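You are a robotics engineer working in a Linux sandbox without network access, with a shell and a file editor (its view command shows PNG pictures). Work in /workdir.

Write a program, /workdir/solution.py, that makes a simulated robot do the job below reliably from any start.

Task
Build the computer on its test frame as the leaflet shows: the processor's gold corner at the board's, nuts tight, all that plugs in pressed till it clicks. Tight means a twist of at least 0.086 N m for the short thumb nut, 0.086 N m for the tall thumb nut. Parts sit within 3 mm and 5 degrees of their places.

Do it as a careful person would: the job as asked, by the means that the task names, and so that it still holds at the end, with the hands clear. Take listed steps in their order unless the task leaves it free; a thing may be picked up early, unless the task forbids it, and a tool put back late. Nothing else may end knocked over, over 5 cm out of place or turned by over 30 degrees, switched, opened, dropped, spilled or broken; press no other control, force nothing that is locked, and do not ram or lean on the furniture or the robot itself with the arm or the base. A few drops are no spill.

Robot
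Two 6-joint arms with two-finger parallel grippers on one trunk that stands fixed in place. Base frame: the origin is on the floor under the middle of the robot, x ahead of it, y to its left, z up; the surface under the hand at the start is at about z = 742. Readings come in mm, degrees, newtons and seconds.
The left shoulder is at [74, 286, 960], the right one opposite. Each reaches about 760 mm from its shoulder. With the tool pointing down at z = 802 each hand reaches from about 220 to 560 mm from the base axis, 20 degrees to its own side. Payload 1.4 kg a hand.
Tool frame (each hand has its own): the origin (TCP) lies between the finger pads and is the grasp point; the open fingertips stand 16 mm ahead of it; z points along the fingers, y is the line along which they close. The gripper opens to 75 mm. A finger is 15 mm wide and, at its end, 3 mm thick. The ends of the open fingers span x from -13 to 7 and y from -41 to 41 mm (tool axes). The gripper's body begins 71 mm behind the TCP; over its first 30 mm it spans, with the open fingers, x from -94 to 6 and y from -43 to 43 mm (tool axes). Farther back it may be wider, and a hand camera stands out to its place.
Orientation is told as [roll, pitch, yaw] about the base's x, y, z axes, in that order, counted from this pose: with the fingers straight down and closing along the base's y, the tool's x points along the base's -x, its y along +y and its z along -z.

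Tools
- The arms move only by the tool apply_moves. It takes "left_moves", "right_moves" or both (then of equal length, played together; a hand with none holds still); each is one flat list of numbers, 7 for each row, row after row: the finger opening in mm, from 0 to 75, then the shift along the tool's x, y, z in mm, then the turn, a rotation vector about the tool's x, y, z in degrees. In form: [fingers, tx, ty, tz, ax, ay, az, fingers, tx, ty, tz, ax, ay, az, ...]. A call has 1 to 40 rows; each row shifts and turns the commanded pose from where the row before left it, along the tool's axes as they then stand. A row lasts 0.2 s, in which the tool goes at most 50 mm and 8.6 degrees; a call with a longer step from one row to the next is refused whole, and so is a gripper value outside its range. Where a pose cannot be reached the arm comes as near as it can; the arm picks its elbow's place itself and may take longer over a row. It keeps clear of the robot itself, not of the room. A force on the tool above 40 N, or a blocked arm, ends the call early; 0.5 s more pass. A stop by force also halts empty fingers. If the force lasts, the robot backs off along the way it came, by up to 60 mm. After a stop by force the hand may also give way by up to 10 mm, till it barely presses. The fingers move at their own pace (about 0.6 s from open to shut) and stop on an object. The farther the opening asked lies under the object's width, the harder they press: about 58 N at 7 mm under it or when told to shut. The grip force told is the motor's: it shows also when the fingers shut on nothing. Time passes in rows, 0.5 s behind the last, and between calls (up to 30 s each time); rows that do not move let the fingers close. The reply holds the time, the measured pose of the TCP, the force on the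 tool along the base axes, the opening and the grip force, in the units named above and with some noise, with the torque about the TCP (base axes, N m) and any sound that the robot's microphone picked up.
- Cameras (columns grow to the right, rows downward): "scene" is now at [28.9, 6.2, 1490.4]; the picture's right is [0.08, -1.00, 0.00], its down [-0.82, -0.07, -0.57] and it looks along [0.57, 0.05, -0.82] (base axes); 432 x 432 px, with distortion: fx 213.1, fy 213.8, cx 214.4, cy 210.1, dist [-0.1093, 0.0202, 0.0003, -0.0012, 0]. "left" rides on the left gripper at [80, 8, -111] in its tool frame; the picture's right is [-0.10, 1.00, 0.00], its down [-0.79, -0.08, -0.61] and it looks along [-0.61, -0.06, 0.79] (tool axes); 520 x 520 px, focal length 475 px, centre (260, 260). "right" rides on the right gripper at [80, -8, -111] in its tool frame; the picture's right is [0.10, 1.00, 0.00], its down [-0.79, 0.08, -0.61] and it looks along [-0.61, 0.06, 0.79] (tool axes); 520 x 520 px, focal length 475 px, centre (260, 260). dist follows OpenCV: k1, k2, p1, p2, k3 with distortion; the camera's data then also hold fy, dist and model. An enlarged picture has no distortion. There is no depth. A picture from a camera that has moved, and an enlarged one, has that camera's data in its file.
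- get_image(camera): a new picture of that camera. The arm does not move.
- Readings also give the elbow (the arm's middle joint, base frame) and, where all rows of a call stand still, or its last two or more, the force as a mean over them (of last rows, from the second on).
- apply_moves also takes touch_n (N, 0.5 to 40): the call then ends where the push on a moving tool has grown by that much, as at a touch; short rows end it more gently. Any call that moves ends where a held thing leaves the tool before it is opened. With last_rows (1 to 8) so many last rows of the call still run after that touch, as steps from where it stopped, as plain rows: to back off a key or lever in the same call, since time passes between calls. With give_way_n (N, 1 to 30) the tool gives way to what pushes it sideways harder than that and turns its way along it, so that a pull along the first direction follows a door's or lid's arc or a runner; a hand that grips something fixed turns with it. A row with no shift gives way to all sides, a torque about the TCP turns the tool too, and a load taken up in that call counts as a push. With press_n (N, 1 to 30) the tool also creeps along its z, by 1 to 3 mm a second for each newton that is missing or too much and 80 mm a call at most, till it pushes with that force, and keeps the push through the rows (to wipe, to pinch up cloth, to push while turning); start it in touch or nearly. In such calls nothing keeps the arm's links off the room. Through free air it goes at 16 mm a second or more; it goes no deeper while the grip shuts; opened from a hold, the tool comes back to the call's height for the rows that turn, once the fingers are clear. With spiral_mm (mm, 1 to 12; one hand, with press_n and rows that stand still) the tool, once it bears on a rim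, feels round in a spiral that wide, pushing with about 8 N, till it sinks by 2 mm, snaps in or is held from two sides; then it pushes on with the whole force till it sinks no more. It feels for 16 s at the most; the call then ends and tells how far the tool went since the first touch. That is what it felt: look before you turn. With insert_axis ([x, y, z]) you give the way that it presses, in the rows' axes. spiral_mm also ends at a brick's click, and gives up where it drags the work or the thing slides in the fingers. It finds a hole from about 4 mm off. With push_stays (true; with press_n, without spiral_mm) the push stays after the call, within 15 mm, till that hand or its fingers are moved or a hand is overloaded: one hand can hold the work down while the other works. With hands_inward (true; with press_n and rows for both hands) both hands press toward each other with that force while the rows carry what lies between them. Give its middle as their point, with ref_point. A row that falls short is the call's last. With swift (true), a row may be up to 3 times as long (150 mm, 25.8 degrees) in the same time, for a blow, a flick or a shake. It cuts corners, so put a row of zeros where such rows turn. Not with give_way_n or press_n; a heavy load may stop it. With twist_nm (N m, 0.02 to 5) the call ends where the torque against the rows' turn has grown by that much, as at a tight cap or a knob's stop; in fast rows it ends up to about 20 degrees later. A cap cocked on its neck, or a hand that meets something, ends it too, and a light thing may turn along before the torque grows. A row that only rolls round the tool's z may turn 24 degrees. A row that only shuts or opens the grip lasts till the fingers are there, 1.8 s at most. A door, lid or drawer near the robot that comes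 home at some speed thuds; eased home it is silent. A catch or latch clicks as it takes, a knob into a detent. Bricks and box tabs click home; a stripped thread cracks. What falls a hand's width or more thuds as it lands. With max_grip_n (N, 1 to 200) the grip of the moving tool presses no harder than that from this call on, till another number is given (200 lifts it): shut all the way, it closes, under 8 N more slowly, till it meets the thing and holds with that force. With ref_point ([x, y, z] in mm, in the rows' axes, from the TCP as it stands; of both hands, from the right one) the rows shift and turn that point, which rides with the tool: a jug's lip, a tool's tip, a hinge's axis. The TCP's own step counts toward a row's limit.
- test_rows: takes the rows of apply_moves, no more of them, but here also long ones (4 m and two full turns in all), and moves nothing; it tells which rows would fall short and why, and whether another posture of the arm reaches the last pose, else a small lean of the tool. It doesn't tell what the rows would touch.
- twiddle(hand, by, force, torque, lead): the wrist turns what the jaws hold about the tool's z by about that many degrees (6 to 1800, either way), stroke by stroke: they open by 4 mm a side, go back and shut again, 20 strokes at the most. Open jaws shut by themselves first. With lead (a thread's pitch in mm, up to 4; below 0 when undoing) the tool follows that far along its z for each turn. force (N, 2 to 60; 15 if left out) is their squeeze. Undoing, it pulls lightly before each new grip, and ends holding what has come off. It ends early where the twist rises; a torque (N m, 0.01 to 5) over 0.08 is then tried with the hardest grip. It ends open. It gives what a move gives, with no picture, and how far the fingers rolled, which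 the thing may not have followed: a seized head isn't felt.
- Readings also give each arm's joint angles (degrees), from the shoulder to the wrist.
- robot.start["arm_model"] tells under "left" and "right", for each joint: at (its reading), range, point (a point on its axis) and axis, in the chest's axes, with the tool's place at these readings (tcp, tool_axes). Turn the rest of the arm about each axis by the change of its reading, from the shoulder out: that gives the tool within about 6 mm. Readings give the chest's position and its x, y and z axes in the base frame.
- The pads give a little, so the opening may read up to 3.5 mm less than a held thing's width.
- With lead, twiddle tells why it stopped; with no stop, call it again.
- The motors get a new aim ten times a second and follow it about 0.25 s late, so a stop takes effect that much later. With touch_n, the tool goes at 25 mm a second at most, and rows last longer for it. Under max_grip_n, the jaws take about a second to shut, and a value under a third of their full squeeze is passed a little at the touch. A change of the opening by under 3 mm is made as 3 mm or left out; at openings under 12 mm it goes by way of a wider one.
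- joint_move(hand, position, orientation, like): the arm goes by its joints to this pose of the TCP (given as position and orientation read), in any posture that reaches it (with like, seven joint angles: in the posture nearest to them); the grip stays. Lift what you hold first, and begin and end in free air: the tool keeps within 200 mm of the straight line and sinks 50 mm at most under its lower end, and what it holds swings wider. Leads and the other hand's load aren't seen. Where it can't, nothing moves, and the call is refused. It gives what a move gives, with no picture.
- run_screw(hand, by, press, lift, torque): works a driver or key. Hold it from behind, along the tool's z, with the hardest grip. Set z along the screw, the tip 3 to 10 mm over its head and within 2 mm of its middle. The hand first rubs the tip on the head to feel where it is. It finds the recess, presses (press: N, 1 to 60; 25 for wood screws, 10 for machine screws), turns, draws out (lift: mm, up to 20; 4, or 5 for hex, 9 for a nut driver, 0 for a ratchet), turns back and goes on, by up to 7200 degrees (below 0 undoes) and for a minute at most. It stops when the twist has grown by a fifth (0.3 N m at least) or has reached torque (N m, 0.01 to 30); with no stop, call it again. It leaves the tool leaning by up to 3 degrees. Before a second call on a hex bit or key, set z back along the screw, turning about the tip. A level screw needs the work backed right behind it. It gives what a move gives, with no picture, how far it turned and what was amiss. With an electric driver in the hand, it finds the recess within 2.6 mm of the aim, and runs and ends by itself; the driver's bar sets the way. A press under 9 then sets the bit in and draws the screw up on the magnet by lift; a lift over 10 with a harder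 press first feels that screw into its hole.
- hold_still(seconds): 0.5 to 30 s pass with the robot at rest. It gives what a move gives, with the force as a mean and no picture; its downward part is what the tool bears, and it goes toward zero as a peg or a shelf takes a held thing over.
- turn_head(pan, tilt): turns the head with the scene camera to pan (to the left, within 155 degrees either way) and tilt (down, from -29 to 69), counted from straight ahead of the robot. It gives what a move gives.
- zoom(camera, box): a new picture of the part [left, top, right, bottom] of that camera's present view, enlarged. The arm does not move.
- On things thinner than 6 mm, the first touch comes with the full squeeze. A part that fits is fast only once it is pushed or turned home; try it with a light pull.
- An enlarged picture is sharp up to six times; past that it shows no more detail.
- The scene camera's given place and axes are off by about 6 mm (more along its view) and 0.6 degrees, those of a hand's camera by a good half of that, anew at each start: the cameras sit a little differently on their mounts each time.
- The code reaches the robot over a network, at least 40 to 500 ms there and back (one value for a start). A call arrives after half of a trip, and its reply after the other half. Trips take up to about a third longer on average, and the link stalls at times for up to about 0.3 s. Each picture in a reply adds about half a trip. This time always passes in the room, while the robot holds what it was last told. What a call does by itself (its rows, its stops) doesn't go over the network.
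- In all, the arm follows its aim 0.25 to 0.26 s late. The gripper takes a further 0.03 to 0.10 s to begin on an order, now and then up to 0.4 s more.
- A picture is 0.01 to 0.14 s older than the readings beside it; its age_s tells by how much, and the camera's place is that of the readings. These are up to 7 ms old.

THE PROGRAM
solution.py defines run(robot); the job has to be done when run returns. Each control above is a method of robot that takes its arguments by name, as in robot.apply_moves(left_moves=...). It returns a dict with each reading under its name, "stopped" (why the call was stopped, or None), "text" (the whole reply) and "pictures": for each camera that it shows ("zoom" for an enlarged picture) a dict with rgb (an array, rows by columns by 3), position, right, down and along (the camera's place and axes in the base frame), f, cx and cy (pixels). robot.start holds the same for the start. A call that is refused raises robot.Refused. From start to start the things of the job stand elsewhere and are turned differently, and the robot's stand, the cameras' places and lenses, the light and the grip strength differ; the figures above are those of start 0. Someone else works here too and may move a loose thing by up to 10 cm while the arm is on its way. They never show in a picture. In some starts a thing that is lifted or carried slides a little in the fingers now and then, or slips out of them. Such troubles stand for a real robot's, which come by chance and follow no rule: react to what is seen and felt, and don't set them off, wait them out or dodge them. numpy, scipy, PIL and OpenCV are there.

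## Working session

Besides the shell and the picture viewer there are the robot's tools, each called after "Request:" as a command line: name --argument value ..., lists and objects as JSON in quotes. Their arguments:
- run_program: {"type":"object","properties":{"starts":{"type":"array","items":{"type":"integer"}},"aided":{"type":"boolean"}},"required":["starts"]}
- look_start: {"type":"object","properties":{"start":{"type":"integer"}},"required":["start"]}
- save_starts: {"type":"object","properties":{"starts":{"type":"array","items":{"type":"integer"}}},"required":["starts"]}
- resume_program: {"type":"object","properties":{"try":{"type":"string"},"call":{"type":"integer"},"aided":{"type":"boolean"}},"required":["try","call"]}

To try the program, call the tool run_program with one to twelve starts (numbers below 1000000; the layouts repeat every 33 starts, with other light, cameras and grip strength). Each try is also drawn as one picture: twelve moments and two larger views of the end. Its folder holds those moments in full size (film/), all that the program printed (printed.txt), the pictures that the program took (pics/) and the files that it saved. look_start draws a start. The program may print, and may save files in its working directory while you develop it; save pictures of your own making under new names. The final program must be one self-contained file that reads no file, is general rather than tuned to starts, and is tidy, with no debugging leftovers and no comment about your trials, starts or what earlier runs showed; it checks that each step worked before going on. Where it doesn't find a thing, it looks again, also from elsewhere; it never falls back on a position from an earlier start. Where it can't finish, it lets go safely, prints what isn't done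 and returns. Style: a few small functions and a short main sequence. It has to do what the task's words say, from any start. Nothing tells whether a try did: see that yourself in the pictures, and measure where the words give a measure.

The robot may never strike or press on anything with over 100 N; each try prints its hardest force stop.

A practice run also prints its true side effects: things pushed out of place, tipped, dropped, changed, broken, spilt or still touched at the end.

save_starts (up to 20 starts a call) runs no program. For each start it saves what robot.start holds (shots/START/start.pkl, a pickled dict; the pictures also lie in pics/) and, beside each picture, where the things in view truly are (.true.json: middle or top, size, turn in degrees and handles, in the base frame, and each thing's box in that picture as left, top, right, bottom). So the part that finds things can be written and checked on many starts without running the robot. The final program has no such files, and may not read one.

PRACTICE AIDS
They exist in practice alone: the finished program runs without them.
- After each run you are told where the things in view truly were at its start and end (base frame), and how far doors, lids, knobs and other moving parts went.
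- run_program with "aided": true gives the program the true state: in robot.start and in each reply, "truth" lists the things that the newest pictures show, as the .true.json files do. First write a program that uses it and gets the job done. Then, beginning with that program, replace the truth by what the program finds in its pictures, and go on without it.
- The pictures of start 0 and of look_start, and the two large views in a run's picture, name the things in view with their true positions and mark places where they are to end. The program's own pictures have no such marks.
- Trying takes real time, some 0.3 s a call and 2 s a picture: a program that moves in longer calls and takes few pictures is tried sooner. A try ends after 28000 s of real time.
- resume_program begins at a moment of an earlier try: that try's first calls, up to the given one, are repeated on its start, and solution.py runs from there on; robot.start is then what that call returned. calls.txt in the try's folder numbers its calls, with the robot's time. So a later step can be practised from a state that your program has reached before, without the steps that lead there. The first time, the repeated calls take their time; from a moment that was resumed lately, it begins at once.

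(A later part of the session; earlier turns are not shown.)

```bash
cd /workdir; cat src/30_vision.py src/50_world.py
```

```text
# ---------------------------------------------------------------- seeing: shapes fitted to the edges in pictures

class View:
    """A picture with its camera, that camera's pose and the pose that the robot tells for it."""

    def __init__(self, picture, camera):
        u, _, v = np.linalg.svd(np.stack([picture[k] for k in ('right', 'down', 'along')], 1))
        self.told = shift(*picture['position'])
        self.told[:3, :3] = u @ v
        self.camera, self.pose, self.placed = camera, camera.pose(), False
        self.f, self.centre = picture['f'], np.array([picture['cx'], picture['cy']]) + PIXEL
        self.rgb = cv2.GaussianBlur(np.float32(picture['rgb']), (0, 0), .7)
        self.size = np.array(self.rgb.shape[1::-1])

    def project(self, points):
        p = (points - self.pose[:3, 3]) @ self.pose[:3, :3]
        return self.centre + self.f * p[..., :2] / np.maximum(p[..., 2:], 1.), p[..., 2]

    def rays(self, pixels):
        flat = (np.asarray(pixels) - self.centre) / self.f
        return np.concatenate([flat, np.ones_like(flat[..., :1])], -1) @ self.pose[:3, :3].T

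    def on_level(self, pixels, z):
        rays = self.rays(pixels)
        return self.pose[:3, 3] + rays * (z - self.pose[2, 3]) / rays[..., 2:]

    def shows(self, pixels, margin=2):
        return ((pixels > margin) & (pixels < self.size - 1 - margin)).all(-1)


PIXEL = -.5


def read_at(image, pixels):
    return cv2.remap(image, np.float32(pixels), None, cv2.INTER_LINEAR, borderMode=cv2.BORDER_REPLICATE)


def cast(view, scene, pixels):
    """Depth, number of the body and colour that the scene, a list of (solids, pose), shows at these pixels."""
    rays = view.rays(pixels)
    nearness, owner, colour = np.zeros(len(rays)), np.full(len(rays), -1), np.zeros((len(rays), 3))
    for number, (solids, pose) in enumerate(scene):
        eye, local = apply(inv(pose), view.pose[:3, 3]), rays @ pose[:3, :3]
        corners, depth = view.project(apply(pose, [solid.box for solid in solids]))
        low, high, cut = corners.min(1), corners.max(1), depth.min(1) <= 1
        overlaps = ((low <= pixels.max(0)) & (high >= pixels.min(0))).all(1)
        for k in np.flatnonzero((depth.max(1) > 1) & (cut | overlaps)):
            solid, (u, v) = solids[k], pixels.T
            chosen = np.flatnonzero(cut[k] | (u >= low[k, 0]) & (u <= high[k, 0]) & (v >= low[k, 1]) & (v <= high[k, 1]))
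            side = solid.planes[:, :3] @ eye + solid.planes[:, 3] + 1e-9
            if not len(chosen) or side.max() < 0:
                continue
            w = -(solid.planes[:, :3] / side[:, None]) @ local[chosen].T
            front = w[side > 0]
            hit = front.min(0) > np.maximum(w[side < 0].max(0), nearness[chosen])
            up = (solid.planes[side > 0, :3] @ pose[2, :3])[front[:, hit].argmin(0)]
            chosen = chosen[hit]
            nearness[chosen], owner[chosen] = front[:, hit].min(0), number
            colour[chosen] = solid.colour * (.7 + .3 * up[:, None])
    return 1 / np.maximum(nearness, 1e-5), owner, colour


def outline(view, bodies, others=(), spacing=5.):
    """Points on the bodies' visible edges, with each edge's normal in the picture, the colours on both sides,
    whether both are known, and whether the normal points out of the body (1), into it (-1) or neither."""
    ends, who = [], []
    for number, (solids, pose) in enumerate(bodies):
        eye = apply(inv(pose), view.pose[:3, 3])
        for solid in solids:
            edge = solid.points[solid.edges]
            front = (solid.faces * (eye - edge[:, :1])).sum(2) > 0
            sharp = (solid.faces[:, 0] * solid.faces[:, 1]).sum(1) < .7
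            keep = (front[:, 0] != front[:, 1]) | (front[:, 0] & sharp)
            ends.append(apply(pose, edge[keep]))
            who += [number] * keep.sum()
    ends, who = np.concatenate(ends), np.array(who)
    depth, span = np.maximum(view.project(ends)[1].mean(1), 60), ends[:, 1] - ends[:, 0]
    count = np.cumsum((norm(np.cross(span, unit(ends.mean(1) - view.pose[:3, 3])), axis=1) + .1 * norm(span, axis=1)) * view.f / depth / spacing)
    marks = np.arange(.5, count[-1])
    index = np.searchsorted(count, marks)
    part = 1 - (count[index] - marks) / np.diff(count, prepend=0)[index]
    points = ends[index, 0] + part[:, None] * span[index]
    pixels, depth = view.project(points)
    tangent = view.project(points + .1 * unit(span[index]))[0] - pixels
    keep = view.shows(pixels) & (depth > 20) & (norm(tangent, axis=1) > .03 * view.f / np.maximum(depth, 20))
    if not keep.any():
        return np.zeros((0, 3)), np.zeros((0, 2)), np.zeros((2, 0, 3)), np.zeros(0, bool), np.zeros(0)
    points, pixels, depth, who = points[keep], pixels[keep], depth[keep], who[index][keep]
    normals = unit(tangent[keep])[:, ::-1] * [1, -1]
    far, owner, colour = (v.reshape(2, len(points), *v.shape[1:]) for v in cast(
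        view, list(bodies) + list(others), np.concatenate([pixels - 1.2 * normals, pixels + 1.2 * normals])))
    slack = 1 + 6 * depth / view.f
    hidden = (far < depth - 3 * slack).any(0) | ((owner != who) & (owner >= 0) & (far < depth - slack)).any(0)
    inside = (owner == who) & (abs(far - depth) < 3 * slack)
    keep = ~hidden & inside.any(0) & (norm(colour[1] - colour[0], axis=1) > 8)
    return points[keep], normals[keep], colour[:, keep], (owner >= 0).all(0)[keep], [1., -1] @ inside[:, keep]


def edge_evidence(view, pixels, normals, colours, known, reach):
    """Along each normal, the offsets of the picture's edges and how well each suits the expected colours."""
    offsets = np.arange(-reach - 2., reach + 3)
    strip = read_at(view.rgb, pixels[:, None] + offsets[:, None] * normals[:, None])
    change = (strip[:, 2:] - strip[:, :-2]) / (12 + (strip[:, 2:] + strip[:, :-2]).mean(2, keepdims=True) * .06)
    expected = unit(colours[1] - colours[0])[:, None]
    size, fitting = norm(change, axis=2), (change * expected).sum(2)
    strength = np.where(known[:, None], np.maximum(.7 * fitting + .3 * size, .25 * size), size)
    before, here, after = strength[:, :-2], strength[:, 1:-1], strength[:, 2:]
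    peak = (here > before) & (here >= after)
    fine = .5 * (after - before) / np.maximum(2 * here - before - after, 1e-6)
    return offsets[2:-2] + peak * fine, peak * here ** 2 / (here ** 2 + .5)


def slopes(view, points, normals, pivot):
    """How far each edge moves in the picture per mm of shift and per degree of turn about the pivot."""
    pixels, depth = view.project(points)
    push = np.c_[view.f * normals, -((pixels - view.centre) * normals).sum(1)] / depth[:, None] @ view.pose[:3, :3].T
    return np.c_[push, np.radians(np.cross(points - pivot, push))]


def fit(view, bodies, others, pivot, spread, reaches, start, spacing):
    """The motion about the pivot that lays the bodies on their edges, its information matrix and each edge's support.

    The spread is the covariance of that motion beforehand. The bodies may look a little thicker or thinner than they are.
    An edge's support counts the more, the fewer edges run as it does."""
    prior = np.diag([0] * 6 + [.25 ** -2]) + np.pad(inv(spread), (0, 1))
    total, information, support = np.zeros(6) if start is None else start, prior, np.zeros(0)
    for reach in reaches:
        motion = about(pivot, total)
        points, normals, colours, known, outward = outline(view, [(s, motion @ p) for s, p in bodies], others, spacing)
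        if len(points) < 5:
            return total, inv(spread), np.zeros(0)
        pixels, depth = view.project(points)
        slope = np.c_[slopes(view, points, normals, pivot + total[:3]), outward * view.f / depth]
        offsets, quality = edge_evidence(view, pixels, normals, colours, known, reach)
        step, rows = np.zeros(7), np.arange(len(points))
        for width in np.geomspace(reach * .7, max(1., reach / 5), 8):
            weight = quality / (1 + ((offsets - (slope @ step)[:, None]) / width) ** 2) ** 2
            best = weight.argmax(1)
            support = weight[rows, best]
            weighted = slope.T * support / (width ** 2 * max(2, len(rows) / 100))
            information = weighted @ slope + prior
            step = np.linalg.solve(information, weighted @ offsets[rows, best] - prior[:, :6] @ total)
        total = np.r_[total[:3] + step[:3], turn_of(turn(*step[3:6]) @ turn(*total[3:]))]
    rarity = ((abs(normals @ normals[::3].T) > .92).sum(1) + 2) ** -.5
    return total, inv(inv(information)[:6, :6]), support * rarity / rarity.mean()


def orientation_field(view, blur):
    """Per pixel, the doubled angle of the edge there as a vector that is the longer the clearer the edge."""
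    gx, gy = (cv2.Sobel(view.rgb, cv2.CV_32F, *d) / (48 + .24 * view.rgb.mean(2, keepdims=True)) for d in ((1, 0), (0, 1)))
    xx, yy, xy = (gx * gx).sum(2), (gy * gy).sum(2), (gx * gy).sum(2)
    return cv2.GaussianBlur(np.dstack([xx - yy, 2 * xy]) / (xx + yy + 1)[..., None], (0, 0), blur)


def colour_match(seen, expected):
    """From 0 to 1, how well colours agree when light and shade are allowed for."""
    seen, expected = np.log(seen + 25), np.log(expected + 25)
    gap = seen - expected
    level = gap.mean(-1)
    return np.exp(-((gap - level[..., None]) ** 2).sum(-1) / .12 - level ** 2 / .5)


def slide(field, pixels, weights, reach):
    """The mean of weights times field over the pixels, for every shift of them by up to reach."""
    padded = np.pad(field, ((reach, reach), (reach, reach), (0, 0)))
    total = np.zeros((2 * reach + 1, 2 * reach + 1), np.float32)
    for (u, v), w in zip(np.rint(pixels).astype(int), np.float32(weights)):
        total += padded[v:v + 2 * reach + 1, u:u + 2 * reach + 1] @ w
    return total / max(len(pixels), 1)


def candidates(view, points, normals, pivot, spread, reach, count):
    """The likeliest motions about the pivot, from sliding these edges over the picture and turning them as is most in doubt."""
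    field, found = orientation_field(view, 2.), []
    slope = np.array([slopes(view, points, np.tile(d, (len(points), 1)), pivot) for d in np.eye(2)])
    slope, warp = np.concatenate(slope), np.concatenate(slope - slope.mean(1, keepdims=True))
    gain = np.linalg.solve(slope.T @ slope / len(slope) + inv(spread), slope.T / len(slope))
    root = np.linalg.cholesky(spread)
    _, sizes, modes = np.linalg.svd(warp @ root / len(points) ** .5, full_matrices=False)
    notch, turns = root @ modes[0] * 6 / sizes[0], min(int(sizes[0] / 2.4 + .5), 12)
    for start in notch * np.arange(-turns, turns + 1)[:, None]:
        pixels = view.project(apply(about(pivot, start), points))[0]
        seen = view.shows(pixels)
        x, y = (normals[seen] @ turn(z=-start[3:] @ view.pose[:3, 2])[:2, :2]).T
        score = slide(field, pixels[seen], np.c_[x * x - y * y, 2 * x * y], reach)
        for v, u in np.argwhere((score == cv2.dilate(score, np.ones((9, 9)))) & (score > max(.6 * score.max(), 0))):
            step = start + gain @ np.repeat([u - reach, v - reach], len(points))
            found.append((score[v, u] * (1 - .3 * np.hypot(u - reach, v - reach) ** 2 / reach ** 2), step))
    return [step for _, step in sorted(found, key=lambda f: -f[0])[:count]]


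def locate(view, bodies, others, pivot, spread):
    """Like fit, with a search first where the bodies may be more than a few pixels from where they are expected."""
    points, normals, *_ = outline(view, bodies, others)
    if len(points) < 6:
        return np.zeros(6), inv(spread), np.zeros(0)
    every = slice(None, None, 1 + len(points) // 250)
    slope = slopes(view, points[every], normals[every], pivot)
    reach = int(min(2.8 * np.percentile((slope @ spread * slope).sum(1), 90) ** .5, 110))
    starts = [None] + (candidates(view, points[every], normals[every], pivot, spread, reach, 3) if reach > 8 else [])
    spacing = np.clip(len(points) / 30, 2.5, 7)
    tries = [fit(view, bodies, others, pivot, spread, (8, 5), start, spacing) for start in starts]
    best = max(tries, key=lambda t: t[2].sum() / max(len(t[2]), 3.5 * len(points) / spacing) - .003 * t[0] @ inv(spread) @ t[0])
    return fit(view, bodies, others, pivot, spread, (4, 3), best[0], min(spacing, 4))


# ---------------------------------------------------------------- what is where: one Kalman filter over things, hands and cameras

def lever(point, pivot):
    """Restates a small motion about a point as one about the pivot."""
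    matrix = np.eye(6)
    matrix[:3, 3:] = np.radians(np.cross(np.eye(3), pivot - point)).T
    return matrix


def both(pose):
    return np.kron(np.eye(2), pose[:3, :3])


class Thing:
    """A shape whose pose is known, within some doubt, in the axes of the thing that carries it."""

    def __init__(self, world, name, solids, parent=None, local=None, doubt=(0,) * 6):
        self.world, self.name, self.solids = world, name, solids
        self.parent, self.local = parent, np.eye(4) if local is None else local
        self.states = world.admit(self, doubt)

    def base(self):
        return self.parent.pose() if self.parent else np.eye(4)

    def pose(self):
        return self.base() @ self.local

    def place(self):
        return self.pose()[:3, 3]

    def levers(self, pivot):
        """How the thing moves about the pivot with each of the filter's states."""
        matrix = self.parent.levers(pivot) if self.parent else np.zeros((6, len(self.world.doubt)))
        matrix[:, self.states] += lever(self.place(), pivot) @ both(self.base())
        return matrix

    def correct(self, change):
        self.local = about(self.local[:3, 3], change[self.states]) @ self.local

    def loosen(self, doubt, axes=None, pivot=None):
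        """Adds doubt: mm and degrees along the axes of a pose (the base's if none), about a pivot (the thing's origin)."""
        spread = both(self.base()).T @ (np.eye(6) if pivot is None else lever(pivot, self.place()))
        spread = spread @ both(np.eye(4) if axes is None else axes) * doubt
        self.world.doubt[self.states, self.states] += spread @ spread.T

    def unsettle(self):
        """Allows for a push or a slip that has moved the thing."""
        if isinstance(self.parent, Hand):
            self.loosen((4.5, .3, 4.5, 1, 12, 1), self.base(), self.parent.place())
        elif self.parent:
            self.parent.unsettle()
        else:
            self.loosen((5, 5, .2, .05, .05, 2))

    def settle(self, parent, local, doubt):
        """Forgets where the thing was and takes it to be at this pose on the parent."""
        self.parent, self.local = parent, local
        self.world.doubt[self.states] = self.world.doubt[:, self.states] = 0
        self.loosen(doubt, self.pose())

    def hand_to(self, parent):
        """From now on the thing, where it is, moves with this parent (None: it stands on the table)."""
        pose, change = self.pose(), np.eye(len(self.world.doubt))
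        relative = self.levers(pose[:3, 3]) - (parent.levers(pose[:3, 3]) if parent else 0)
        self.parent = parent
        self.local = inv(self.base()) @ pose
        change[self.states] = both(self.base()).T @ relative
        self.world.doubt = change @ self.world.doubt @ change.T

    def bodies(self):
        return [(self.solids, self.pose())] if self.solids else []

    def seen_bodies(self):
        return self.bodies()

    def rides_on(self, other):
        return self is other or bool(self.parent) and self.parent.rides_on(other)


class Hand(Thing):
    """A gripper. Its pose is the reading, corrected for errors of the tool, the joints, the stand and for passing play."""

    PLAY = np.array([1.4, 1.4, 1.4, .25, .25, .25])
    DOUBT = np.diag(np.r_[[2] * 3, [1.2] * 3, [.6, .8, .8, 3, 1.7, 2.2], [4] * 3, [.4] * 3, PLAY])
    DOUBT[[12, 14], 9] = 9, -2  # an error of the wrist's pitch turns the hand more than it shifts it

    def __init__(self, world, side):
        super().__init__(world, side, None, doubt=self.DOUBT.diagonal())
        self.side, self.shoulder = side, np.array([60, 300 * SIDE[side], 960.])
        self.errors, self.gap, self.joints = np.zeros((4, 6)), 75., None
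        self.camera = Thing(world, side, None, self, MOUNT[side], (3, 1.7, 3.7, .3, .3, .3))

    def take(self, reading):
        """Takes in a new reading; the farther the arm has gone, the less of its play is as it was."""
        if self.joints is not None:
            keep = np.exp(-norm(step_to(chain(self.side, self.joints)[0], reading) * [1, 1, 1, 3, 3, 3]) / 250)
            doubt, play = self.world.doubt, slice(self.states.stop - 6, self.states.stop)
            self.errors = self.errors * [[1], [1], [1], [keep]]
            doubt[play] *= keep
            doubt[:, play] *= keep
            doubt[play, play] += np.diag(self.PLAY ** 2 * (1 - keep ** 2))
        self.joints = joints_for(self.side, reading)
        self.local = self.pose_at(self.joints)

    def pose_at(self, joints):
        tool, offsets, stand, play = self.errors
        pose = about(self.shoulder, stand) @ chain(self.side, joints + offsets)[0] @ about(0 * Z, tool)
        return about(pose[:3, 3], play) @ pose

    def joints_at(self, poses):
        """What the joints will read when the tool truly is at a pose, or at each of many."""
        tool, offsets, stand, play = self.errors
        plain = inv(about(0 * Z, play)) @ poses
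        plain[..., :3, 3] = poses[..., :3, 3] - play[:3]
        return joints_for(self.side, inv(about(self.shoulder, stand)) @ plain @ inv(about(0 * Z, tool))) - offsets

    def levers(self, pivot):
        matrix = np.zeros((6, len(self.world.doubt)))
        matrix[:, self.states] = lever(self.place(), pivot) @ np.hstack(
            [both(self.local), jacobian(self.side, self.joints), lever(self.shoulder, self.place()), np.eye(6)])
        return matrix

    def unsettle(self):
        play = slice(self.states.stop - 6, self.states.stop)
        self.world.doubt[play, play] += np.diag(self.PLAY * 2) ** 2

    def forget(self):
        """Forgets what has been learnt of the errors."""
        self.world.doubt[self.states] = self.world.doubt[:, self.states] = self.errors[:] = 0
        self.world.doubt[self.states, self.states] = self.DOUBT @ self.DOUBT.T
        self.local = self.pose_at(self.joints)

    def correct(self, change):
        self.errors = self.errors + change[self.states].reshape(4, 6)
        self.local = self.pose_at(self.joints)

    def bodies(self):
        return gripper(self.local, self.gap)

    def seen_bodies(self):
        return self.bodies()[:2]


class World:
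    FLOOR = np.diag([.15, .15, .15, .05, .05, .05]) ** 2

    def __init__(self):
        self.things, self.doubt = [], np.zeros((0, 0))

    def admit(self, thing, doubt):
        known = len(self.doubt)
        self.doubt = np.pad(self.doubt, (0, len(doubt)))
        self.doubt[known:, known:] = np.diag(np.square(doubt))
        self.things.append(thing)
        return slice(known, len(self.doubt))

    def bodies(self, without=()):
        return [body for thing in self.things if thing not in without for body in thing.bodies()]

    def spread(self, thing, other, pivot):
        """The levers and the covariance of one thing's motion against another's."""
        levers = thing.levers(pivot) - other.levers(pivot)
        return levers, levers @ self.doubt @ levers.T + self.FLOOR

    def learn(self, levers, spread, motion, information):
        gain = self.doubt @ levers.T @ inv(spread)
        self.doubt = self.doubt - gain @ (spread - inv(information)) @ gain.T
        self.doubt = (self.doubt + self.doubt.T) / 2
        for thing in self.things:
            thing.correct(gain @ motion)

    def impose(self, thing, other, pose, doubt, axes):
        """Learns that a thing is at a pose, as seen from another, within a doubt along and about the axes of a third pose."""
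        pivot, step = axes[:3, 3], pose @ inv(thing.pose())
        levers, spread = self.spread(thing, other, pivot)
        weight = both(axes) / np.square(doubt) @ both(axes).T
        information = weight + inv(spread)
        self.learn(levers, spread, np.linalg.solve(information, weight @ np.r_[apply(step, pivot) - pivot, turn_of(step)]), information)

    def remember(self):
        """Gives a function that undoes all that is learnt from now on."""
        doubt, states = self.doubt.copy(), [dict(vars(thing)) for thing in self.things]

        def undo():
            self.doubt = doubt.copy()
            for thing, state in zip(self.things, states):
                vars(thing).update(state)
        return undo

    def match(self, view, thing, group, least):
        """Fits a group of things that move with one thing to a view, and learns from it if the edges are there. Gives their support."""
        view.pose, bodies = view.camera.pose(), [body for other in group for body in other.seen_bodies()]
        corners = np.concatenate([apply(pose, solid.box) for solids, pose in bodies for solid in solids])
        depth = np.r_[.5 * (corners.mean(0) - view.pose[:3, 3]) / norm(np.ptp(corners, axis=0)), 0, 0, 0]
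        levers, spread = self.spread(thing, view.camera, thing.place())
        spread += np.outer(depth, depth)
        motion, information, support = locate(view, bodies, self.bodies(group), thing.place(), spread)
        if len(support) >= 12 and support.mean() > least:
            self.learn(levers, spread, motion, information)
        return support

    def observe(self, thing, *views, whole=None, least=.24):
        """Learns from some views where a thing is, with all that rides on it or on the whole.

        If its edges are few or a hand holds it, it may have moved: then it is also sought with more doubt, and the best result stands.
        Gives for each view whether it shows the thing, or None if too little of it is in sight."""
        group, start = [other for other in self.things if other.rides_on(whole or thing)], self.remember()
        first = [self.match(view, thing, group, least) for view in views]
        counts = np.array([len(support) for support in first])
        merits = np.array([support.sum() for support in first]) / counts.clip(1)
        held, keep, strict = isinstance(thing.parent, Hand), self.remember(), least + .1
        bar = merits * (1.05 if held else 1.35)
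        for order in itertools.permutations(range(len(views))) if held or (merits[counts >= 12] < .42).any() else ():
            start()
            for shaken in [thing] + [view.camera.parent for view in views if view.camera.parent and not view.placed]:
                shaken.unsettle()
            supports = {k: self.match(views[k], thing, group, strict) for k in order}
            better = np.array([supports[k].sum() / max(len(supports[k]), count, 1) for k, count in enumerate(counts)])
            if (better - bar)[counts >= 12].sum() > 0 and better.max() > strict:
                merits, bar, least, keep = better, better, strict, self.remember()
        keep()
        self.merits = merits
        for view, merit in zip(views, merits):
            view.pose, view.placed = view.camera.pose(), view.placed or merit > least
        return [None if count < 12 else bool(merit > least) for merit, count in zip(merits, counts)]
```

```bash
cd /workdir; cat /tmp/var_b.py /tmp/var_d.py; cat exp/st.py; cat src/65_bench.py src/70_find.py
```

```text
def locate(view, bodies, others, pivot, spread):
    points, normals, *_ = outline(view, bodies, others)
    if len(points) < 6:
        return np.zeros(6), inv(spread), np.zeros(0)
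    every = slice(None, None, 1 + len(points) // 250)
    slope = slopes(view, points[every], normals[every], pivot)
    reach = int(min(2.8 * np.percentile((slope @ spread * slope).sum(1), 90) ** .5, 110))
    starts = [None] + (candidates(view, points[every], normals[every], pivot, spread, reach, 3) if reach > 8 else [])
    spacing = np.clip(len(points) / 30, 2.5, 7)
    tries = [fit(view, bodies, others, pivot, spread, (8, 5), start, spacing) for start in starts]
    if reach > 60:
        tries += [fit(view, bodies, others, pivot, spread, (20, 16, 12, 8, 8, 5), start, spacing) for start in starts[1:]]
    best = max(tries, key=lambda t: t[2].sum() / max(len(t[2]), 3.5 * len(points) / spacing) - .003 * t[0] @ inv(spread) @ t[0])
    return fit(view, bodies, others, pivot, spread, (4, 3), best[0], min(spacing, 4))
def guesses(view, points, normals, pivot, spread, count):
    random, (x, y), steps, scatter = np.random.default_rng(0), normals.T, np.zeros((1, 6)), 2 * spread
    slope = np.concatenate([slopes(view, points, np.tile(d, (len(points), 1)), pivot) for d in np.eye(2)])
    metric = slope.T @ slope / len(points)
    for blur, kept in ((8, 60), (5, 20), (3, 8), (2, count)):
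        steps = np.repeat(steps, 9600 // len(steps), 0) + random.multivariate_normal(np.zeros(6), scatter, 9600)
        pixels = view.project((points - pivot) @ Rotation.from_rotvec(-steps[:, 3:], degrees=True).as_matrix() + pivot + steps[:, None, :3])[0]
        score = ((read_at(orientation_field(view, blur), pixels) * np.c_[x * x - y * y, 2 * x * y]).sum(2) * view.shows(pixels)).sum(1)
        best, scatter = [], inv(4 * metric / blur ** 2 + inv(spread))
        for _ in range(kept):
            best.append(steps[score.argmax()])
            score[((steps - best[-1]) @ metric * (steps - best[-1])).sum(1) < (6 + blur) ** 2] = -np.inf
        steps = np.array(best)
    return best
def locate(view, bodies, others, pivot, spread):
    points, normals, *_ = outline(view, bodies, others)
    if len(points) < 6:
        return np.zeros(6), inv(spread), np.zeros(0)
    every = slice(None, None, 1 + len(points) // 250)
    slope = slopes(view, points[every], normals[every], pivot)
    reach = int(min(2.8 * np.percentile((slope @ spread * slope).sum(1), 90) ** .5, 110))
    starts = [None] + (candidates(view, points[every], normals[every], pivot, spread, reach, 3) if reach > 8 else [])
    if reach > 45 and view.f < 600 and len(points) > 150:
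        starts += guesses(view, points[every], normals[every], pivot, spread, 3)
    spacing = np.clip(len(points) / 30, 2.5, 7)
    tries = [fit(view, bodies, others, pivot, spread, (8, 5) if len(starts)<5 else (8,8,5,5), start, spacing) for start in starts]
    best = max(tries, key=lambda t: t[2].sum() / max(len(t[2]), 3.5 * len(points) / spacing) - .003 * t[0] @ inv(spread) @ t[0])
    return fit(view, bodies, others, pivot, spread, (4, 3), best[0], min(spacing, 4))
# offline restore of a saved state:  b=restored(run,step)
exec(open('/workdir/exp/v.py').read())
def restored(run,step):
    st=pickle.load(open(f'/workdir/runs/{run}/state_{step}.pkl','rb'))
    class Fake: start=globals()['start'](0)
    b=Bench(Fake()); th=b.world.things; b.world.doubt=st['doubt'].copy()
    shapes={'table':TABLE,'frame':FRAME,'left tray':LEFT_TRAY,'right tray':RIGHT_TRAY,'chest':CHEST}
    for t,d in zip(th,st['things']):
        for k,v in d.items():
            if k=='has': t.solids=(t.kind.solids if isinstance(t,Part) else shapes[t.name]) if v else None
            else: setattr(t,k,th[v[1]] if isinstance(v,tuple) and v[0]=='T' else v)
    return b
def parked(b):
    for a in b.arms:
        a.joints=a.aim=a.joints_at(shift(150,520*SIDE[a.side],1000)@turn(z=40*SIDE[a.side])@OVER); a.local=a.pose_at(a.joints)
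def step_of(b,i):
    kind,on,seat=STEPS[i]; return next(p for p in b.parts if p.kind is kind and not p.fitted),(b.board if on else b.frame),seat

note=lambda *a: None
def view_of(b,run,call,arm,gap=75):
    v=viewat(run,call); arm.take(v.told@inv(MOUNT[arm.side])); arm.gap=gap; v.camera=arm.camera; v.pose=arm.camera.pose(); return v


# ---------------------------------------------------------------- the bench: the robot and all that it knows

class Part(Thing):
    """One part of the computer. It has no shape in the world while it is not known where it is."""

    def __init__(self, world, kind):
        super().__init__(world, kind.name, None)
        self.kind, self.stray, self.fitted, self.missed = kind, True, False, []

    def holder(self):
        return self.parent if isinstance(self.parent, Hand) else None

    def put(self, parent, local, doubt, stray=False):
        self.settle(parent, local, doubt)
        self.solids, self.stray = self.kind.solids, stray

    def unsettle(self):
        super().unsettle()
        if not self.holder() and self.kind is not BOARD:
            self.loosen((2, 2, 1.5, 4, 4, 4))

    def middle(self):
        return apply(self.pose(), self.kind.middle)

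    def turn_round(self, views, margin=.22):
        """Corrects the part's pose if its colours show that it is the other way round. Tells whether they do."""
        scene, pose = self.world.bodies([self]), self.pose()
        for twin in self.kind.twins:
            votes = sum((favour(view, scene, self.solids, pose, pose @ twin) for view in views), [])
            note('  twin', len(votes), sum(votes) / (len(votes) + 45))
            if sum(votes) / (len(votes) + 45) > margin:
                self.local, margin = inv(self.base()) @ pose @ twin, sum(votes) / (len(votes) + 45)
        return not np.allclose(pose, self.pose())

    def level(self):
        """Turns a round part that lies about its own axis, so that its y is level."""
        up = self.pose()[2, :3]
        if len(self.kind.turns) > 4 and abs(up[2]) < .9:
            self.local = self.local @ turn(z=np.degrees(np.arctan2(up[1], up[0])))


class Bench:
    def __init__(self, robot):
        self.robot, self.world, self.clicks, self.attempt = robot, World(), 0, 0
        self.arms = [Arm(self, side) for side in SIDE]
        self.head, self.table, self.frame, *self.trays = (
            Thing(self.world, name, None) for name in ('head', 'table', 'frame', 'left tray', 'right tray'))
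        self.chest, self.parts = Thing(self.world, 'chest', CHEST), []
        for tray, homes in zip(self.trays, (LEFT_HOMES, RIGHT_HOMES)):
            for kind, home in homes:
                self.parts.append(Part(self.world, kind))
                self.parts[-1].settle(tray, home, (1, 1, .3, .1, .1, .5) if kind in (BOARD, PROCESSOR) else (.7, 1, .4, .7, 2.5, 1))
                self.parts[-1].stray = False
        self.parts += [Part(self.world, kind) for kind in STRAYS]
        self.board = self.parts[0]
        self.lenses = {name: {**picture, 'size': len(picture['rgb'])} for name, picture in robot.start['pictures'].items()}

    def call(self, name, **arguments):
        reply = getattr(self.robot, name)(**arguments)
        for arm in self.arms if 'left_position' in reply else ():
            arm.read(reply)
        words = re.findall(r'\w+', reply.get('text', ''))
        self.clicks += ('snap' in words) - ('pop' in words)
        return reply

    def play(self, aims, expected=None, **options):
        """Leads one arm or both through their aims. Raises Trouble if the robot stops early or falls short, unless that is expected."""
        count = max(map(len, aims.values()))
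        aims = {arm: list(way) + [way[-1]] * (count - len(way)) for arm, way in aims.items()}
        for first in range(0, count, 40):
            rows = {arm.side + '_moves': arm.rows(way[first:first + 40]) for arm, way in aims.items()}
            reply = self.call('apply_moves', **rows, **options)
            short = re.search(r'out of reach.*?row (\d+)', reply['text'])
            for arm, way in aims.items():
                arm.aim = way[first:first + (int(short[1]) if short else 40)][-1]
                arm.adrift |= bool(short or reply['stopped'])
                if reply['stopped']:
                    arm.aim, arm.bias, arm.vague = arm.joints, np.zeros(6), 9.
                    arm.adrift = 'now the measured one' not in reply['text']
            self.check_loads()
            if short or reply['stopped']:
                if expected and re.search(expected, reply['text']):
                    break
                raise Trouble(reply['stopped'] or 'a pose was out of reach')
        return reply

    def check_loads(self):
        """Raises Trouble if a part has slipped out of a hand, and then takes it to lie right below."""
        for arm in self.arms:
            if arm.load and arm.gap < .8:
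                part, arm.load = arm.load, None
                fall = self.heights(part, self.chest, *self.arms).headroom(part.pose()[None], part.kind.feet, -2)[0]
                part.put(None, shift(z=-fall) @ part.pose(), (3,) * 6, stray=True)
                raise Trouble(f'the {part.name} has slipped out of the hand')

    def heights(self, *without):
        return Heights(self.world.bodies(without))

    def face_table(self):
        self.call('turn_head', pan=0, tilt=60)
        self.head.settle(None, self.picture().told, (5, 5, 8, .6, .6, .6))

    def picture(self, arm=None, points=None):
        """A view of a hand's camera (the head's if none), enlarged round these points if there are any."""
        name, camera = (arm.side, arm.camera) if arm else ('scene', self.head)
        if points is None:
            view = View(self.call('get_image', camera=name)['pictures'][name], camera)
        else:
            view = View(self.call('zoom', camera=name, box=self.box_round(name, camera, points))['pictures']['zoom'], camera)
        if arm:
            arm.take(view.told @ inv(MOUNT[name]))
        view.pose = camera.pose()
        return view

    def pixels_of(self, name, camera, points):
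        lens, local = self.lenses[name], apply(inv(camera.pose()), points)
        flat, (k1, k2, *_) = local[:, :2] / np.maximum(local[:, 2:], 1), lens.get('dist', (0, 0))
        square = (flat ** 2).sum(1, keepdims=True)
        return [lens['cx'], lens['cy']] + lens['f'] * flat * (1 + k1 * square + k2 * square ** 2), lens['size']

    def box_round(self, name, camera, points):
        pixels, size = self.pixels_of(name, camera, points)
        pixels = pixels.clip(0, size)
        least = size / 2 * max(self.lenses[name]['f'] / norm(points.mean(0) - camera.place()) / 6.5, .18)
        half = min(max(np.ptp(pixels, axis=0).max() / 2 + size / 25, least), size / 2)
        centre = np.clip((pixels.min(0) + pixels.max(0)) / 2, half, size - half)
        return [float(v) for v in np.r_[centre - half, centre + half]]

    def look(self, arm):
        """Learns from the large things in a hand camera's view where the camera is, and where they are. Gives the view."""
        view, hands = self.picture(arm), [body for hand in self.arms for body in hand.bodies()]
        found = [self.world.observe(thing, view)[0] for thing in (self.frame, self.board, *self.trays) if thing.solids
                 and not isinstance(thing.parent, Arm) and len(outline(view, thing.bodies(), hands)[0]) > 150]
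        arm.misses = 0 if any(found) else arm.misses + (False in found)
        if arm.misses == 2:
            raise Trouble(f'the {arm.side} hand has lost its bearings')
        if not arm.load and arm.gap > 14 and arm.checks < 6:
            arm.checks += any(self.world.observe(arm, view))
        return view

    def examine(self, arms, part, parent=None, seat=None):
        """Fits a part to an enlarged picture from each arm, after the parent if that has a seat for it. Gives the views that show the part."""
        points = apply(part.pose(), part.kind.points)
        if parent:
            points = np.r_[points, apply(parent.pose() @ seat, grid(-25, 26, -25, 26, 50))]
        views = [self.picture(arm, points) for arm in arms]
        for arm, view in zip(arms, views):
            if parent and False in self.world.observe(parent, view, whole=self.frame, least=.17):
                arm.unsettle()
        return list(itertools.compress(views, self.world.observe(part, *views)))

    def overview(self):
        """A sharp view of the whole table from the head."""
        (low, high), pictures = np.sort(self.pixels_of('scene', self.head, grid(165, 790, -580, 600, 20, TABLE_TOP))[0], 0)[[0, -1]], []
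        size = self.lenses['scene']['size']
        side = max(size / 6, (high[1] - low[1]) / 2 + 4)
        for left in np.linspace(low[0], high[0] - side, int((high[0] - low[0]) / (side - 8)) + 1).clip(0, size - side):
            for top in (low[1], high[1] - side):
                box = [float(v) for v in (left, top, left + side, top + side)]
                pictures.append(self.call('zoom', camera='scene', box=box)['pictures']['zoom'])
        return mosaic(pictures, self.head)


# ---------------------------------------------------------------- finding the things

def survey(bench):
    """With the arms aside, finds the mat, the trays, the frame and every part whose place is not known."""
    for arm in bench.arms:
        arm.park()
    view = bench.overview()
    if not bench.table.solids:
        bench.table.solids, bench.table.local = TABLE, find_mat(view)
    x, y = bench.table.place()[:2]
    for thing, solids, turns, places in (
            (bench.trays[0], LEFT_TRAY, range(-110, -69, 4), grid(x + 130, x + 450, y - 280, y, 8, 748)),
            (bench.trays[1], RIGHT_TRAY, range(-110, -69, 4), grid(x + 80, x + 380, y - 760, y - 460, 8, 748)),
            (bench.frame, FRAME, range(0, 360, 6), grid(x + 80, x + 400, y - 580, y - 240, 12, 749.6))):
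        if not (thing.solids and any(bench.world.observe(thing, view))):
            place_anew(bench, view, thing, solids, np.array([shift(*p) @ turn(z=a) for p in places for a in turns]))
    bench.table.local = find_mat(view)
    for least, part in itertools.product((.25, .12), bench.parts):
        if not part.solids:
            spot(bench, part, [view], least=least)


def place_anew(bench, view, thing, solids, poses):
    """Searches a view for a tray or the frame, with the parts on it."""
    riders = [part for part in bench.parts if part.rides_on(thing)]
    whole = solids + sum((placed(inv(thing.pose()) @ part.pose(), part.kind.solids) for part in riders), [])
    merit, pose = seek([Evidence(view, bench.world.bodies([thing, *riders]))], Looks(whole), poses, (9, 9, 3, .2, .2, 3), lambda _: [0], tries=3)
    if merit < .05:
        raise Trouble(f'the {thing.name} is not in sight')
    for part in riders:
        part.solids = part.kind.solids
    thing.solids = solids
    thing.settle(None, shift(*view.on_level(view.project(pose[:3, 3])[0], poses[0, 2, 3])) @ turn(z=yaw_of(pose)), (4, 4, .3, .05, .05, 1))
    bench.world.observe(thing, view)


@functools.cache
def looks_of(kind):
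    return Looks(kind.solids, len(kind.turns))


def scatter(kind, places, heights, leans):
    """Poses in which a part may have come to rest at these places, as on a level top or leaning by about one of the leans."""
    random, count = np.random.default_rng(0), len(places)
    lean = random.normal(size=(count, 3)) * random.choice(leans, (count, 1))
    turns = Rotation.from_rotvec(lean, degrees=True) * Rotation.from_rotvec(random.uniform(0, 360, (count, 1)) * Z, degrees=True)
    poses = np.array([UP, *kind.rests, *kind.rests[1:2]])[random.integers(len(kind.rests[1:2] + kind.rests) + 1, size=count)]
    poses[:, :3, :3] = turns.as_matrix() @ poses[:, :3, :3]
    poses[:, :3, 3] = places - poses[:, :3, :3] @ kind.middle
    for half, margin in zip(np.array_split(poses, 2), (-4, 0)):
        half[:, 2, 3] -= heights.headroom(half, kind.feet, margin)
    return poses


def spot(bench, part, views, near=None, within=0, least=.12):
    """Searches the views for a part, on the whole table or near a point. Tells whether it is found."""
    kind, looks, (x, y, _) = part.kind, looks_of(part.kind), bench.table.place()
    evidence = [Evidence(view, bench.world.bodies([part])) for view in views]
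    heights, fixtures = bench.heights(part, bench.chest, *bench.arms), Heights(bench.table.bodies())

    def unlikely(poses):
        sunk, afloat = (sign * heights.headroom(poses, kind.feet, 4 * sign) for sign in (-1, 1))
        level, middles = (poses[:, 2, :3] @ kind.ups.T).max(1), poses[:, :3] @ np.r_[kind.middle, 1]
        beyond = (abs(middles[:, :2] - (x + MAT_DEPTH / 2, y - MAT_WIDTH / 2)) - (MAT_DEPTH / 2, MAT_WIDTH / 2)).max(1)
        return (((np.maximum(sunk, afloat) - 2).clip(0) / 10) ** 2 + .12 * (1 - level.clip(0) ** 12) + (beyond - 14).clip(0) / 40
                + .5 * (middles[:, 2] > TABLE_TOP + 20) * (fixtures.at(middles, 8) > TABLE_TOP + 1)
                + .12 * np.minimum(sum(norm(middles - place, axis=1) < 20 for place in part.missed), 2))

    places = grid(x - 10, x + MAT_DEPTH + 5, y - MAT_WIDTH, y + 18, 2) if near is None else near + grid(-within, within, -within, within, 2)
    places[:, 2] = heights.at(places, -4)
    places = places[places[:, 2] < TABLE_TOP + 30] if near is None else places
    odds = sum(e.suggests(looks, places + min(kind.size / 5, 25) * Z) for e in evidence) ** 2 + 1e-6
    places = np.random.default_rng(0).choice(places, 30000, p=odds / odds.sum())
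    poses = scatter(kind, places, heights, (0, 0, 0, 10) if near is None else (0, 8, 20, 40))
    merit, pose = seek(evidence, looks, poses, (*[kind.size / 25 + 1] * 3, 9, 9, 9), unlikely, [part.pose()] * bool(part.solids))
    if merit > least:
        part.put(views[-1].camera, inv(views[-1].pose) @ pose, (1.5, 1.5, 1.5, 3, 3, 3), stray=True)
        part.hand_to(None)
    return merit > least
```

```bash
cd /workdir; cat src/80_skills.py
```

```text
# ---------------------------------------------------------------- looking closely

def outlooks(arm, points, heights, distances, pitches):
    """Tool poses in which the arm's camera faces some points: the poses, their costs, the camera's offsets and the lines of sight."""
    targets = [shift(*-apply(shift(80, 0, -111) @ turn(y=-27), distance * Z)) for distance in distances]
    poses = np.array([shift(*points.mean(0)) @ turn(z=yaw) @ turn(x=sway) @ turn(y=pitch) @ OVER @ target
                      for yaw in range(0, 360, 15) for sway in (-30, 0, 30) for pitch in pitches for target in targets])
    cost = reach_cost(arm, shift(z=-20) @ poses, heights, [75])
    cost += np.random.default_rng(arm.bench.attempt).random(len(cost)) * min(arm.bench.attempt, 3)
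    poses, cost = poses[np.isfinite(cost)], cost[np.isfinite(cost)]
    eyes = (poses @ arm.camera.local)[:, :3, 3]
    lines, blocked = heights.sight(points, eyes)
    return poses, cost + 4 * blocked, eyes - points.mean(0), lines


def viewpoints(bench, arms, point, count, distance):
    """One of the arms and tool poses from which its camera sees a point, from well different sides."""
    heights, found = bench.heights(*bench.arms), []
    for arm in arms:
        poses, cost, eyes, _ = outlooks(arm, (point + 4 * Z)[None], heights, (distance, distance + 65), (-40, -20, 0, 20))
        if len(poses):
            cost, total, chosen = cost + norm(eyes, axis=1) / 60 + 3 * (.7 - unit(eyes)[:, 2]).clip(0), 0, []
            for _ in range(count):
                total, chosen = total + cost.min(), chosen + [poses[cost.argmin()]]
                cost = cost + 12 * (unit(eyes) @ unit(eyes[cost.argmin()]) - .4).clip(0)
            found.append((total, arm, chosen))
    return min(found, key=lambda f: f[0], default=(0, None, []))[1:]


def look_from(arm, pose):
    arm.opening = 75
    arm.travel(pose)
    return arm.bench.look(arm)


def calibrate(bench, arms):
    """Has each of these hands look at the frame and at its tray, to learn anew where it truly is."""
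    for arm in arms:
        arm.other().park()
        arm.forget()
        arm.misses, tray = 0, bench.trays[bench.arms.index(arm)]
        for thing, count in ((bench.frame, 2), (tray, 1)):
            for pose in viewpoints(bench, [arm], apply(thing.pose(), thing.solids[0].points.mean(0)), count, 380)[1]:
                look_from(arm, pose)


def post_watcher(bench, part, pose):
    """Sends the free hand to where it sees a held part at this pose from the side. Gives the arms that can then see it."""
    arm, other, tool, points = part.holder(), part.holder().other(), pose @ inv(part.local), apply(pose, part.kind.dots)
    points = points[np.argsort(points[:, 2])[np.linspace(0, len(points) // 2, 10).astype(int)]]
    poses, cost, eyes, lines = outlooks(other, points, bench.heights(part, *bench.arms), (300, 380, 465), (-45, -30, -15, 0))
    hidden = np.any([distance_to(solids, apply(inv(at), lines)) < 2 for solids, at in gripper(tool, arm.gap)], (0, 3))
    cost += (4 * hidden.mean(1) + norm(eyes, axis=1) / 200 - 1.5 * (unit(eyes) @ tool[:3, 1]) ** 2
             + 3 * (unit(eyes) @ unit((tool @ arm.camera.local)[:3, 3] - points.mean(0))) ** 2)
    order = np.argsort(cost)
    for k in order[apart((arm.shoulder, tool), (other.shoulder, poses[order])) > 200][:40]:
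        way = np.array([other.pose_at(joints) for joints in other.route(poses[k])[::-3]])
        if apart((arm.shoulder, tool), (other.shoulder, way)).min() > 200 and clearance(tool[None], 75, way, 75, 7).min() > 45:
            note('  watcher', cost[k], eyes[k])
            look_from(other, poses[k])
            return other, arm
    note('  watcher', 99., 0)
    return arm,


def inspect(bench, part):
    """Looks at a stray part from two sides and finds anew how it lies, there or nearby. Tells whether it is found."""
    last = part.middle()
    for _ in range(3):
        middle, size, wide, close = part.middle(), part.kind.size, [], []
        arm, poses = viewpoints(bench, bench.arms, middle, 2, max(190, 1.65 * size + 60))
        for pose in poses:
            arm.other().park()
            wide.append(look_from(arm, pose))
            close.append(bench.picture(arm, middle + (size / 2 + 18) * np.r_[np.eye(3), -np.eye(3)]))
        if close and spot(bench, part, close, middle, 18 + size / 6):
            part.turn_round(close, 0)
            if False not in bench.world.observe(part, close[-1]):
                part.stray = False
                return True
        if not (wide and spot(bench, part, wide, middle, 115)):
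            break
    part.missed.append(last)
    return False


def find(bench, part):
    """Makes sure where a stray part is: about where it was, else wherever the head or a hand sees it."""
    last, (x, y, z) = part.middle(), bench.table.place()
    for again in (False, True, True):
        if again:
            part.solids = None
            survey(bench)
        if part.solids and inspect(bench, part):
            return
    for point in sorted(grid(x + 60, x + MAT_DEPTH, y - MAT_WIDTH + 70, y, 170, z), key=lambda point: norm(point - last)):
        arm, poses = viewpoints(bench, bench.arms, point, 1, 330)
        for pose in poses:
            arm.other().park()
            part.solids = None
            if spot(bench, part, [look_from(arm, pose)], point, 115) and inspect(bench, part):
                return
    part.solids = None
    raise Trouble(f'the {part.name} is not in sight')


# ---------------------------------------------------------------- taking parts, passing them on and setting them down

def close_on(bench, part, hold):
    """Shuts the fingers on a part, which from then on moves with the hand."""
    arm, part.stray = hold.arm, not part.holder()
    arm.grip(0, 30 if part.kind is PROCESSOR else 200)
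    if not max(hold.width - 4.5, 1) < arm.gap < hold.width + 1.5:
        part.missed.append(part.middle())
        raise Trouble(f'the fingers missed the {part.name}')
    part.stray = False
    part.hand_to(arm)
    part.loosen((.3, 2, .3, 3, 1, 3), arm.pose(), arm.place())
    bench.world.impose(part, arm, arm.pose() @ inv(hold.tool), (50, .15, 50, .4, 50, .4), arm.pose() @ shift(z=8))
    arm.load = part


def take(bench, part, hold):
    """Picks a part up."""
    arm, low = hold.arm, -1.6 if part.kind in (PROCESSOR, BEEPER, *NUTS) else -.7

    def grasp(height):
        tool = part.pose() @ hold.tool
        return shift(*height * (Z - tool[2, 1] * tool[:3, 1])) @ tool

    arm.other().park()
    arm.opening = opening_for(hold.width)
    tips, heights = np.concatenate(hand_dots(arm.opening)[:2]), bench.heights(bench.chest, *bench.arms)
    out = way_out(apply(grasp(0), tips))
    above = 3 - heights.headroom(np.array([grasp(0), out @ grasp(0)]), tips, 6).min().clip(max=0)
    arm.travel(out @ grasp(above + 25))
    bench.look(arm)
    view = bench.picture(arm, apply(part.pose(), part.kind.points))
    if False in bench.world.observe(part, view) or (part.kind is PROCESSOR or not part.parent) and part.turn_round([view]):
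        part.stray = True
        raise Trouble(f'the {part.name} is not as it was')
    arm.glide(out @ grasp(above))
    bench.examine([arm], part)
    arm.reach(out @ grasp(above), 2.5)
    arm.glide(grasp(above), grasp(low))
    bench.examine([arm], part)
    height = arm.place()[2]
    arm.reach(grasp(low), 1.5, 1)
    if min(height, arm.place()[2]) > grasp(3)[2, 3]:
        part.stray = True
        raise Trouble(f'the fingers do not get down beside the {part.name}')
    arm.reach(grasp(low), 1.5, 2)
    if heights.headroom(grasp(0)[None], tips, -2)[0] < (4 if part.kind is BOARD else 2):
        lean = abs(grasp(0)[2, 1])
        if lean > .2:  # the lower finger rises as it shuts, so the hand can go deeper
            arm.grip(hold.width + 3)
            arm.reach(grasp(low - 4 * lean), 1, 1)
        arm.land([arm.pose()], 1.5, arm.tip())
        note('  landed', step_to(grasp(0), arm.pose()))
        landed = grasp(arm.place()[2] - grasp(0)[2, 3])
        if norm(landed[:3, 3] - arm.place()) > 2.5:
            arm.land([landed], 1.5, arm.tip())
    note('  grasp off', step_to(grasp(0), arm.pose()))
    close_on(bench, part, hold)
    arm.lift(45)


def pass_on(bench, part, hold, meeting):
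    """Passes a part from the hand that holds it to the other."""
    giver, taker = part.holder(), hold.arm
    taker.park()
    giver.travel(meeting @ inv(part.local))
    bench.examine([giver], part)
    taker.opening = opening_for(hold.width)
    taker.travel(part.pose() @ hold.tool @ shift(z=-100))
    try:
        for back in (45, 22, 0):
            taker.glide(part.pose() @ hold.tool @ shift(z=-back))
            views = bench.examine([taker, giver], part)
            if not views and back == 45:
                part.stray = True
                raise Trouble(f'the {part.name} is not seen in the hand')
            for view in views:
                bench.world.observe(view.camera.parent.other(), view)
        taker.reach(part.pose() @ hold.tool, 1.5)
        note('  pass off', step_to(part.pose() @ hold.tool, taker.pose()))
        close_on(bench, part, hold)
    finally:
        free = giver if taker.load else taker
        free.release()
        free.glide(free.pose() @ shift(z=-100))
        free.park()


def fetch(bench, part, way):
    if not part.holder():
        take(bench, part, way.holds[0])
    if way.meeting is not None:
        pass_on(bench, part, way.holds[1], way.meeting)


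def let_go(bench, part, parent):
    """Opens the hand without a push on the part, which stays on the parent, and draws the hand up."""
    arm = part.holder()
    part.hand_to(parent)
    part.loosen((.7, .7, .7, 1.5, 1.5, 1.5))
    arm.load = None
    arm.push(arm.pose(), -Z, part.place())
    arm.release()
    arm.lift(50)


def set_down(bench, part, pose):
    arm, sunk = part.holder(), -bench.heights(part, bench.chest, *bench.arms).headroom(pose[None], part.kind.feet, -2)[0]
    arm.other().park()
    arm.travel(shift(z=25 + max(sunk, 0)) @ pose @ inv(part.local))
    bench.look(arm)
    bench.examine([arm], part)
    arm.glide(shift(z=6) @ pose @ inv(part.local))
    arm.land([shift(z=-1) @ pose @ inv(part.local)], 2, part.middle())
    part.stray = True
    let_go(bench, part, None)


def put_aside(bench, part, kept_free=()):
    """Takes a part to a free place, not under any of these poses of the frame."""
    note('aside', part.name)
    if part.stray:
        find(bench, part)
    part.level()
    way = Planner(bench, part).to_rest(kept_free)
    fetch(bench, part, way)
    set_down(bench, part, way.goal)


def shove(bench, part):
    """Pushes or drags a part with shut fingertips to a freer place."""
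    arm, pose, move, force, end = shove_for(bench, part)
    tool, arm.opening = inv(part.pose()) @ pose, 0
    arm.other().park()
    arm.travel(shift(z=45) @ pose)
    bench.look(arm)
    bench.examine([arm], part)
    start, part.stray = part.pose() @ tool, True
    arm.reach(shift(z=part.middle()[2] - apply(start, TIP * Z)[2] + 20) @ start, 2)
    arm.land([start], force, arm.tip())
    for share in np.linspace(0, 1, int(norm(move) / 15) + 2)[1:]:
        goal = shift(*share * move) @ start
        if not arm.push(goal, (1 + force / 2) * unit(move) - force * Z, arm.tip()) or norm(step_to(arm.pose(), goal)[:2]) > 25:
            break
    part.put(None, about(part.place(), share * step_to(part.pose(), end)) @ part.pose(), (3,) * 6, stray=True)
    arm.push(arm.pose(), 0 * Z, arm.tip())
    arm.lift(45)
    arm.release()


def make_room(bench, part):
    """Takes away the loose neighbour that most keeps the hands from a part or, if that does not help, shoves the part."""
    def cost(other):
        planner = Planner(bench, part, without=other)
        return planner.least(planner.start)

    if part.holder():
        return put_aside(bench, part)
    near = [other for other in bench.parts if other.solids and not other.fitted and 0 < norm(other.middle() - part.middle()) < 250]
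    other = min(near, key=lambda other: cost(other) + other.kind.weight / 4, default=None)
    if cost(other) < cost(None) - .3 and bench.attempt % 3 < 2:
        return put_aside(bench, other, [shift(*part.place())])
    shove(bench, part)


def bring(bench, part, parent, seat):
    """Gets a part into a hand that can take it to its seat. Gives the seat, turned as suits that hand."""
    for fair in (10, 15, 25, 50):
        if part.stray:
            find(bench, part)
        part.level()
        goal = parent.pose() @ seat
        planner = Planner(bench, part, goal)
        cramped = fair == 10 and bench.attempt in (2, 4, 6) and planner.least(planner.start) > 5
        way = Way(np.inf) if cramped else planner.to_seat(fair)
        if not np.isfinite(way.cost):
            make_room(bench, part)
            continue
        note('way', [(h.arm.side, h.width, h.tool[:3, 3], round(180 - tilt_of(part.pose() @ h.tool))) for h in way.holds], way.cost, way.goal[:3, 3])
        fetch(bench, part, way)
        if norm(way.goal[:3, 3] - goal[:3, 3]) < 1:
            return seat @ inv(goal) @ way.goal
        set_down(bench, part, way.goal)
    raise Trouble(f'the {part.name} does not come to hand')


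# ---------------------------------------------------------------- drawing the frame within reach

def draw_frame(bench, move):
    """Draws the frame over the mat with both hands, pulling the harder the more it lags."""
    frame, pair = bench.frame, handles(bench, move)
    note('handles', move, [(h.width, h.tool[:3, 3], round(180 - tilt_of(h.tool))) for h in pair])
    bench.arms[1].park()
    for arm, tool, width in pair:
        arm.opening = opening_for(width + 2)
        for go, height in ((arm.travel, 45), (arm.glide, 20)):
            go(shift(z=height) @ frame.pose() @ tool)
            bench.look(arm)
        arm.reach(frame.pose() @ tool, 2)
    for arm in bench.arms:
        arm.grip(0)
    if not all(width - 4.5 < arm.gap < width + 2 for arm, _, width in pair):
        raise Trouble('the fingers missed the frame')
    starts, before, pulls = [arm.pose() for arm in bench.arms], np.array([arm.tip() for arm in bench.arms]), [6 * unit(move)] * 2
    for share in np.r_[np.linspace(0, 1, int(norm(move) / 20) + 2)[1:], 1, 1]:
        aims = [arm.joints_at(shift(*share * move) @ start) + arm.bias + lead(arm.side, arm.joints, pull, arm.tip())
                for arm, start, pull in zip(bench.arms, starts, pulls)]
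        bench.play({arm: np.linspace(arm.aim, aim, 5)[1:] for arm, aim in zip(bench.arms, aims)})
        after = np.array([arm.tip() for arm in bench.arms])
        lags = (before + share * move - after) * [1, 1, 0]
        pulls = (pulls + .05 * lags).clip(-13, 13)
        if share == 1 and norm(lags, axis=1).max() < 5:
            break
    note('  lag', *lags, *pulls)
    angle = np.degrees(np.arcsin(np.cross(unit(before[1] - before[0]), unit(after[1] - after[0]))[2]))
    frame.local = about(before.mean(0), np.r_[(after - before).mean(0)[:2], 0, 0, 0, angle]) @ frame.local
    frame.loosen((3, 3, .2, .05, .05, 1.5))
    for arm in bench.arms:
        arm.push(arm.pose(), 0 * Z, arm.tip())
        arm.release()
    for arm in bench.arms:
        arm.lift(60)
        bench.look(arm)


def bring_frame_near(bench):
    """Clears the frame's way and draws it nearer, as long as that helps."""
    for _ in range(3):
        move = best_move(bench)
        if not move.any() or bench.attempt > 3:
            return
        for part in bench.parts:
            if part.holder() or part.solids and not part.parent and swept(bench, part, move[None])[0]:
                put_aside(bench, part, [shift(*share * move) @ bench.frame.pose() for share in (.25, .5, .75, 1)])
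        draw_frame(bench, move)
```

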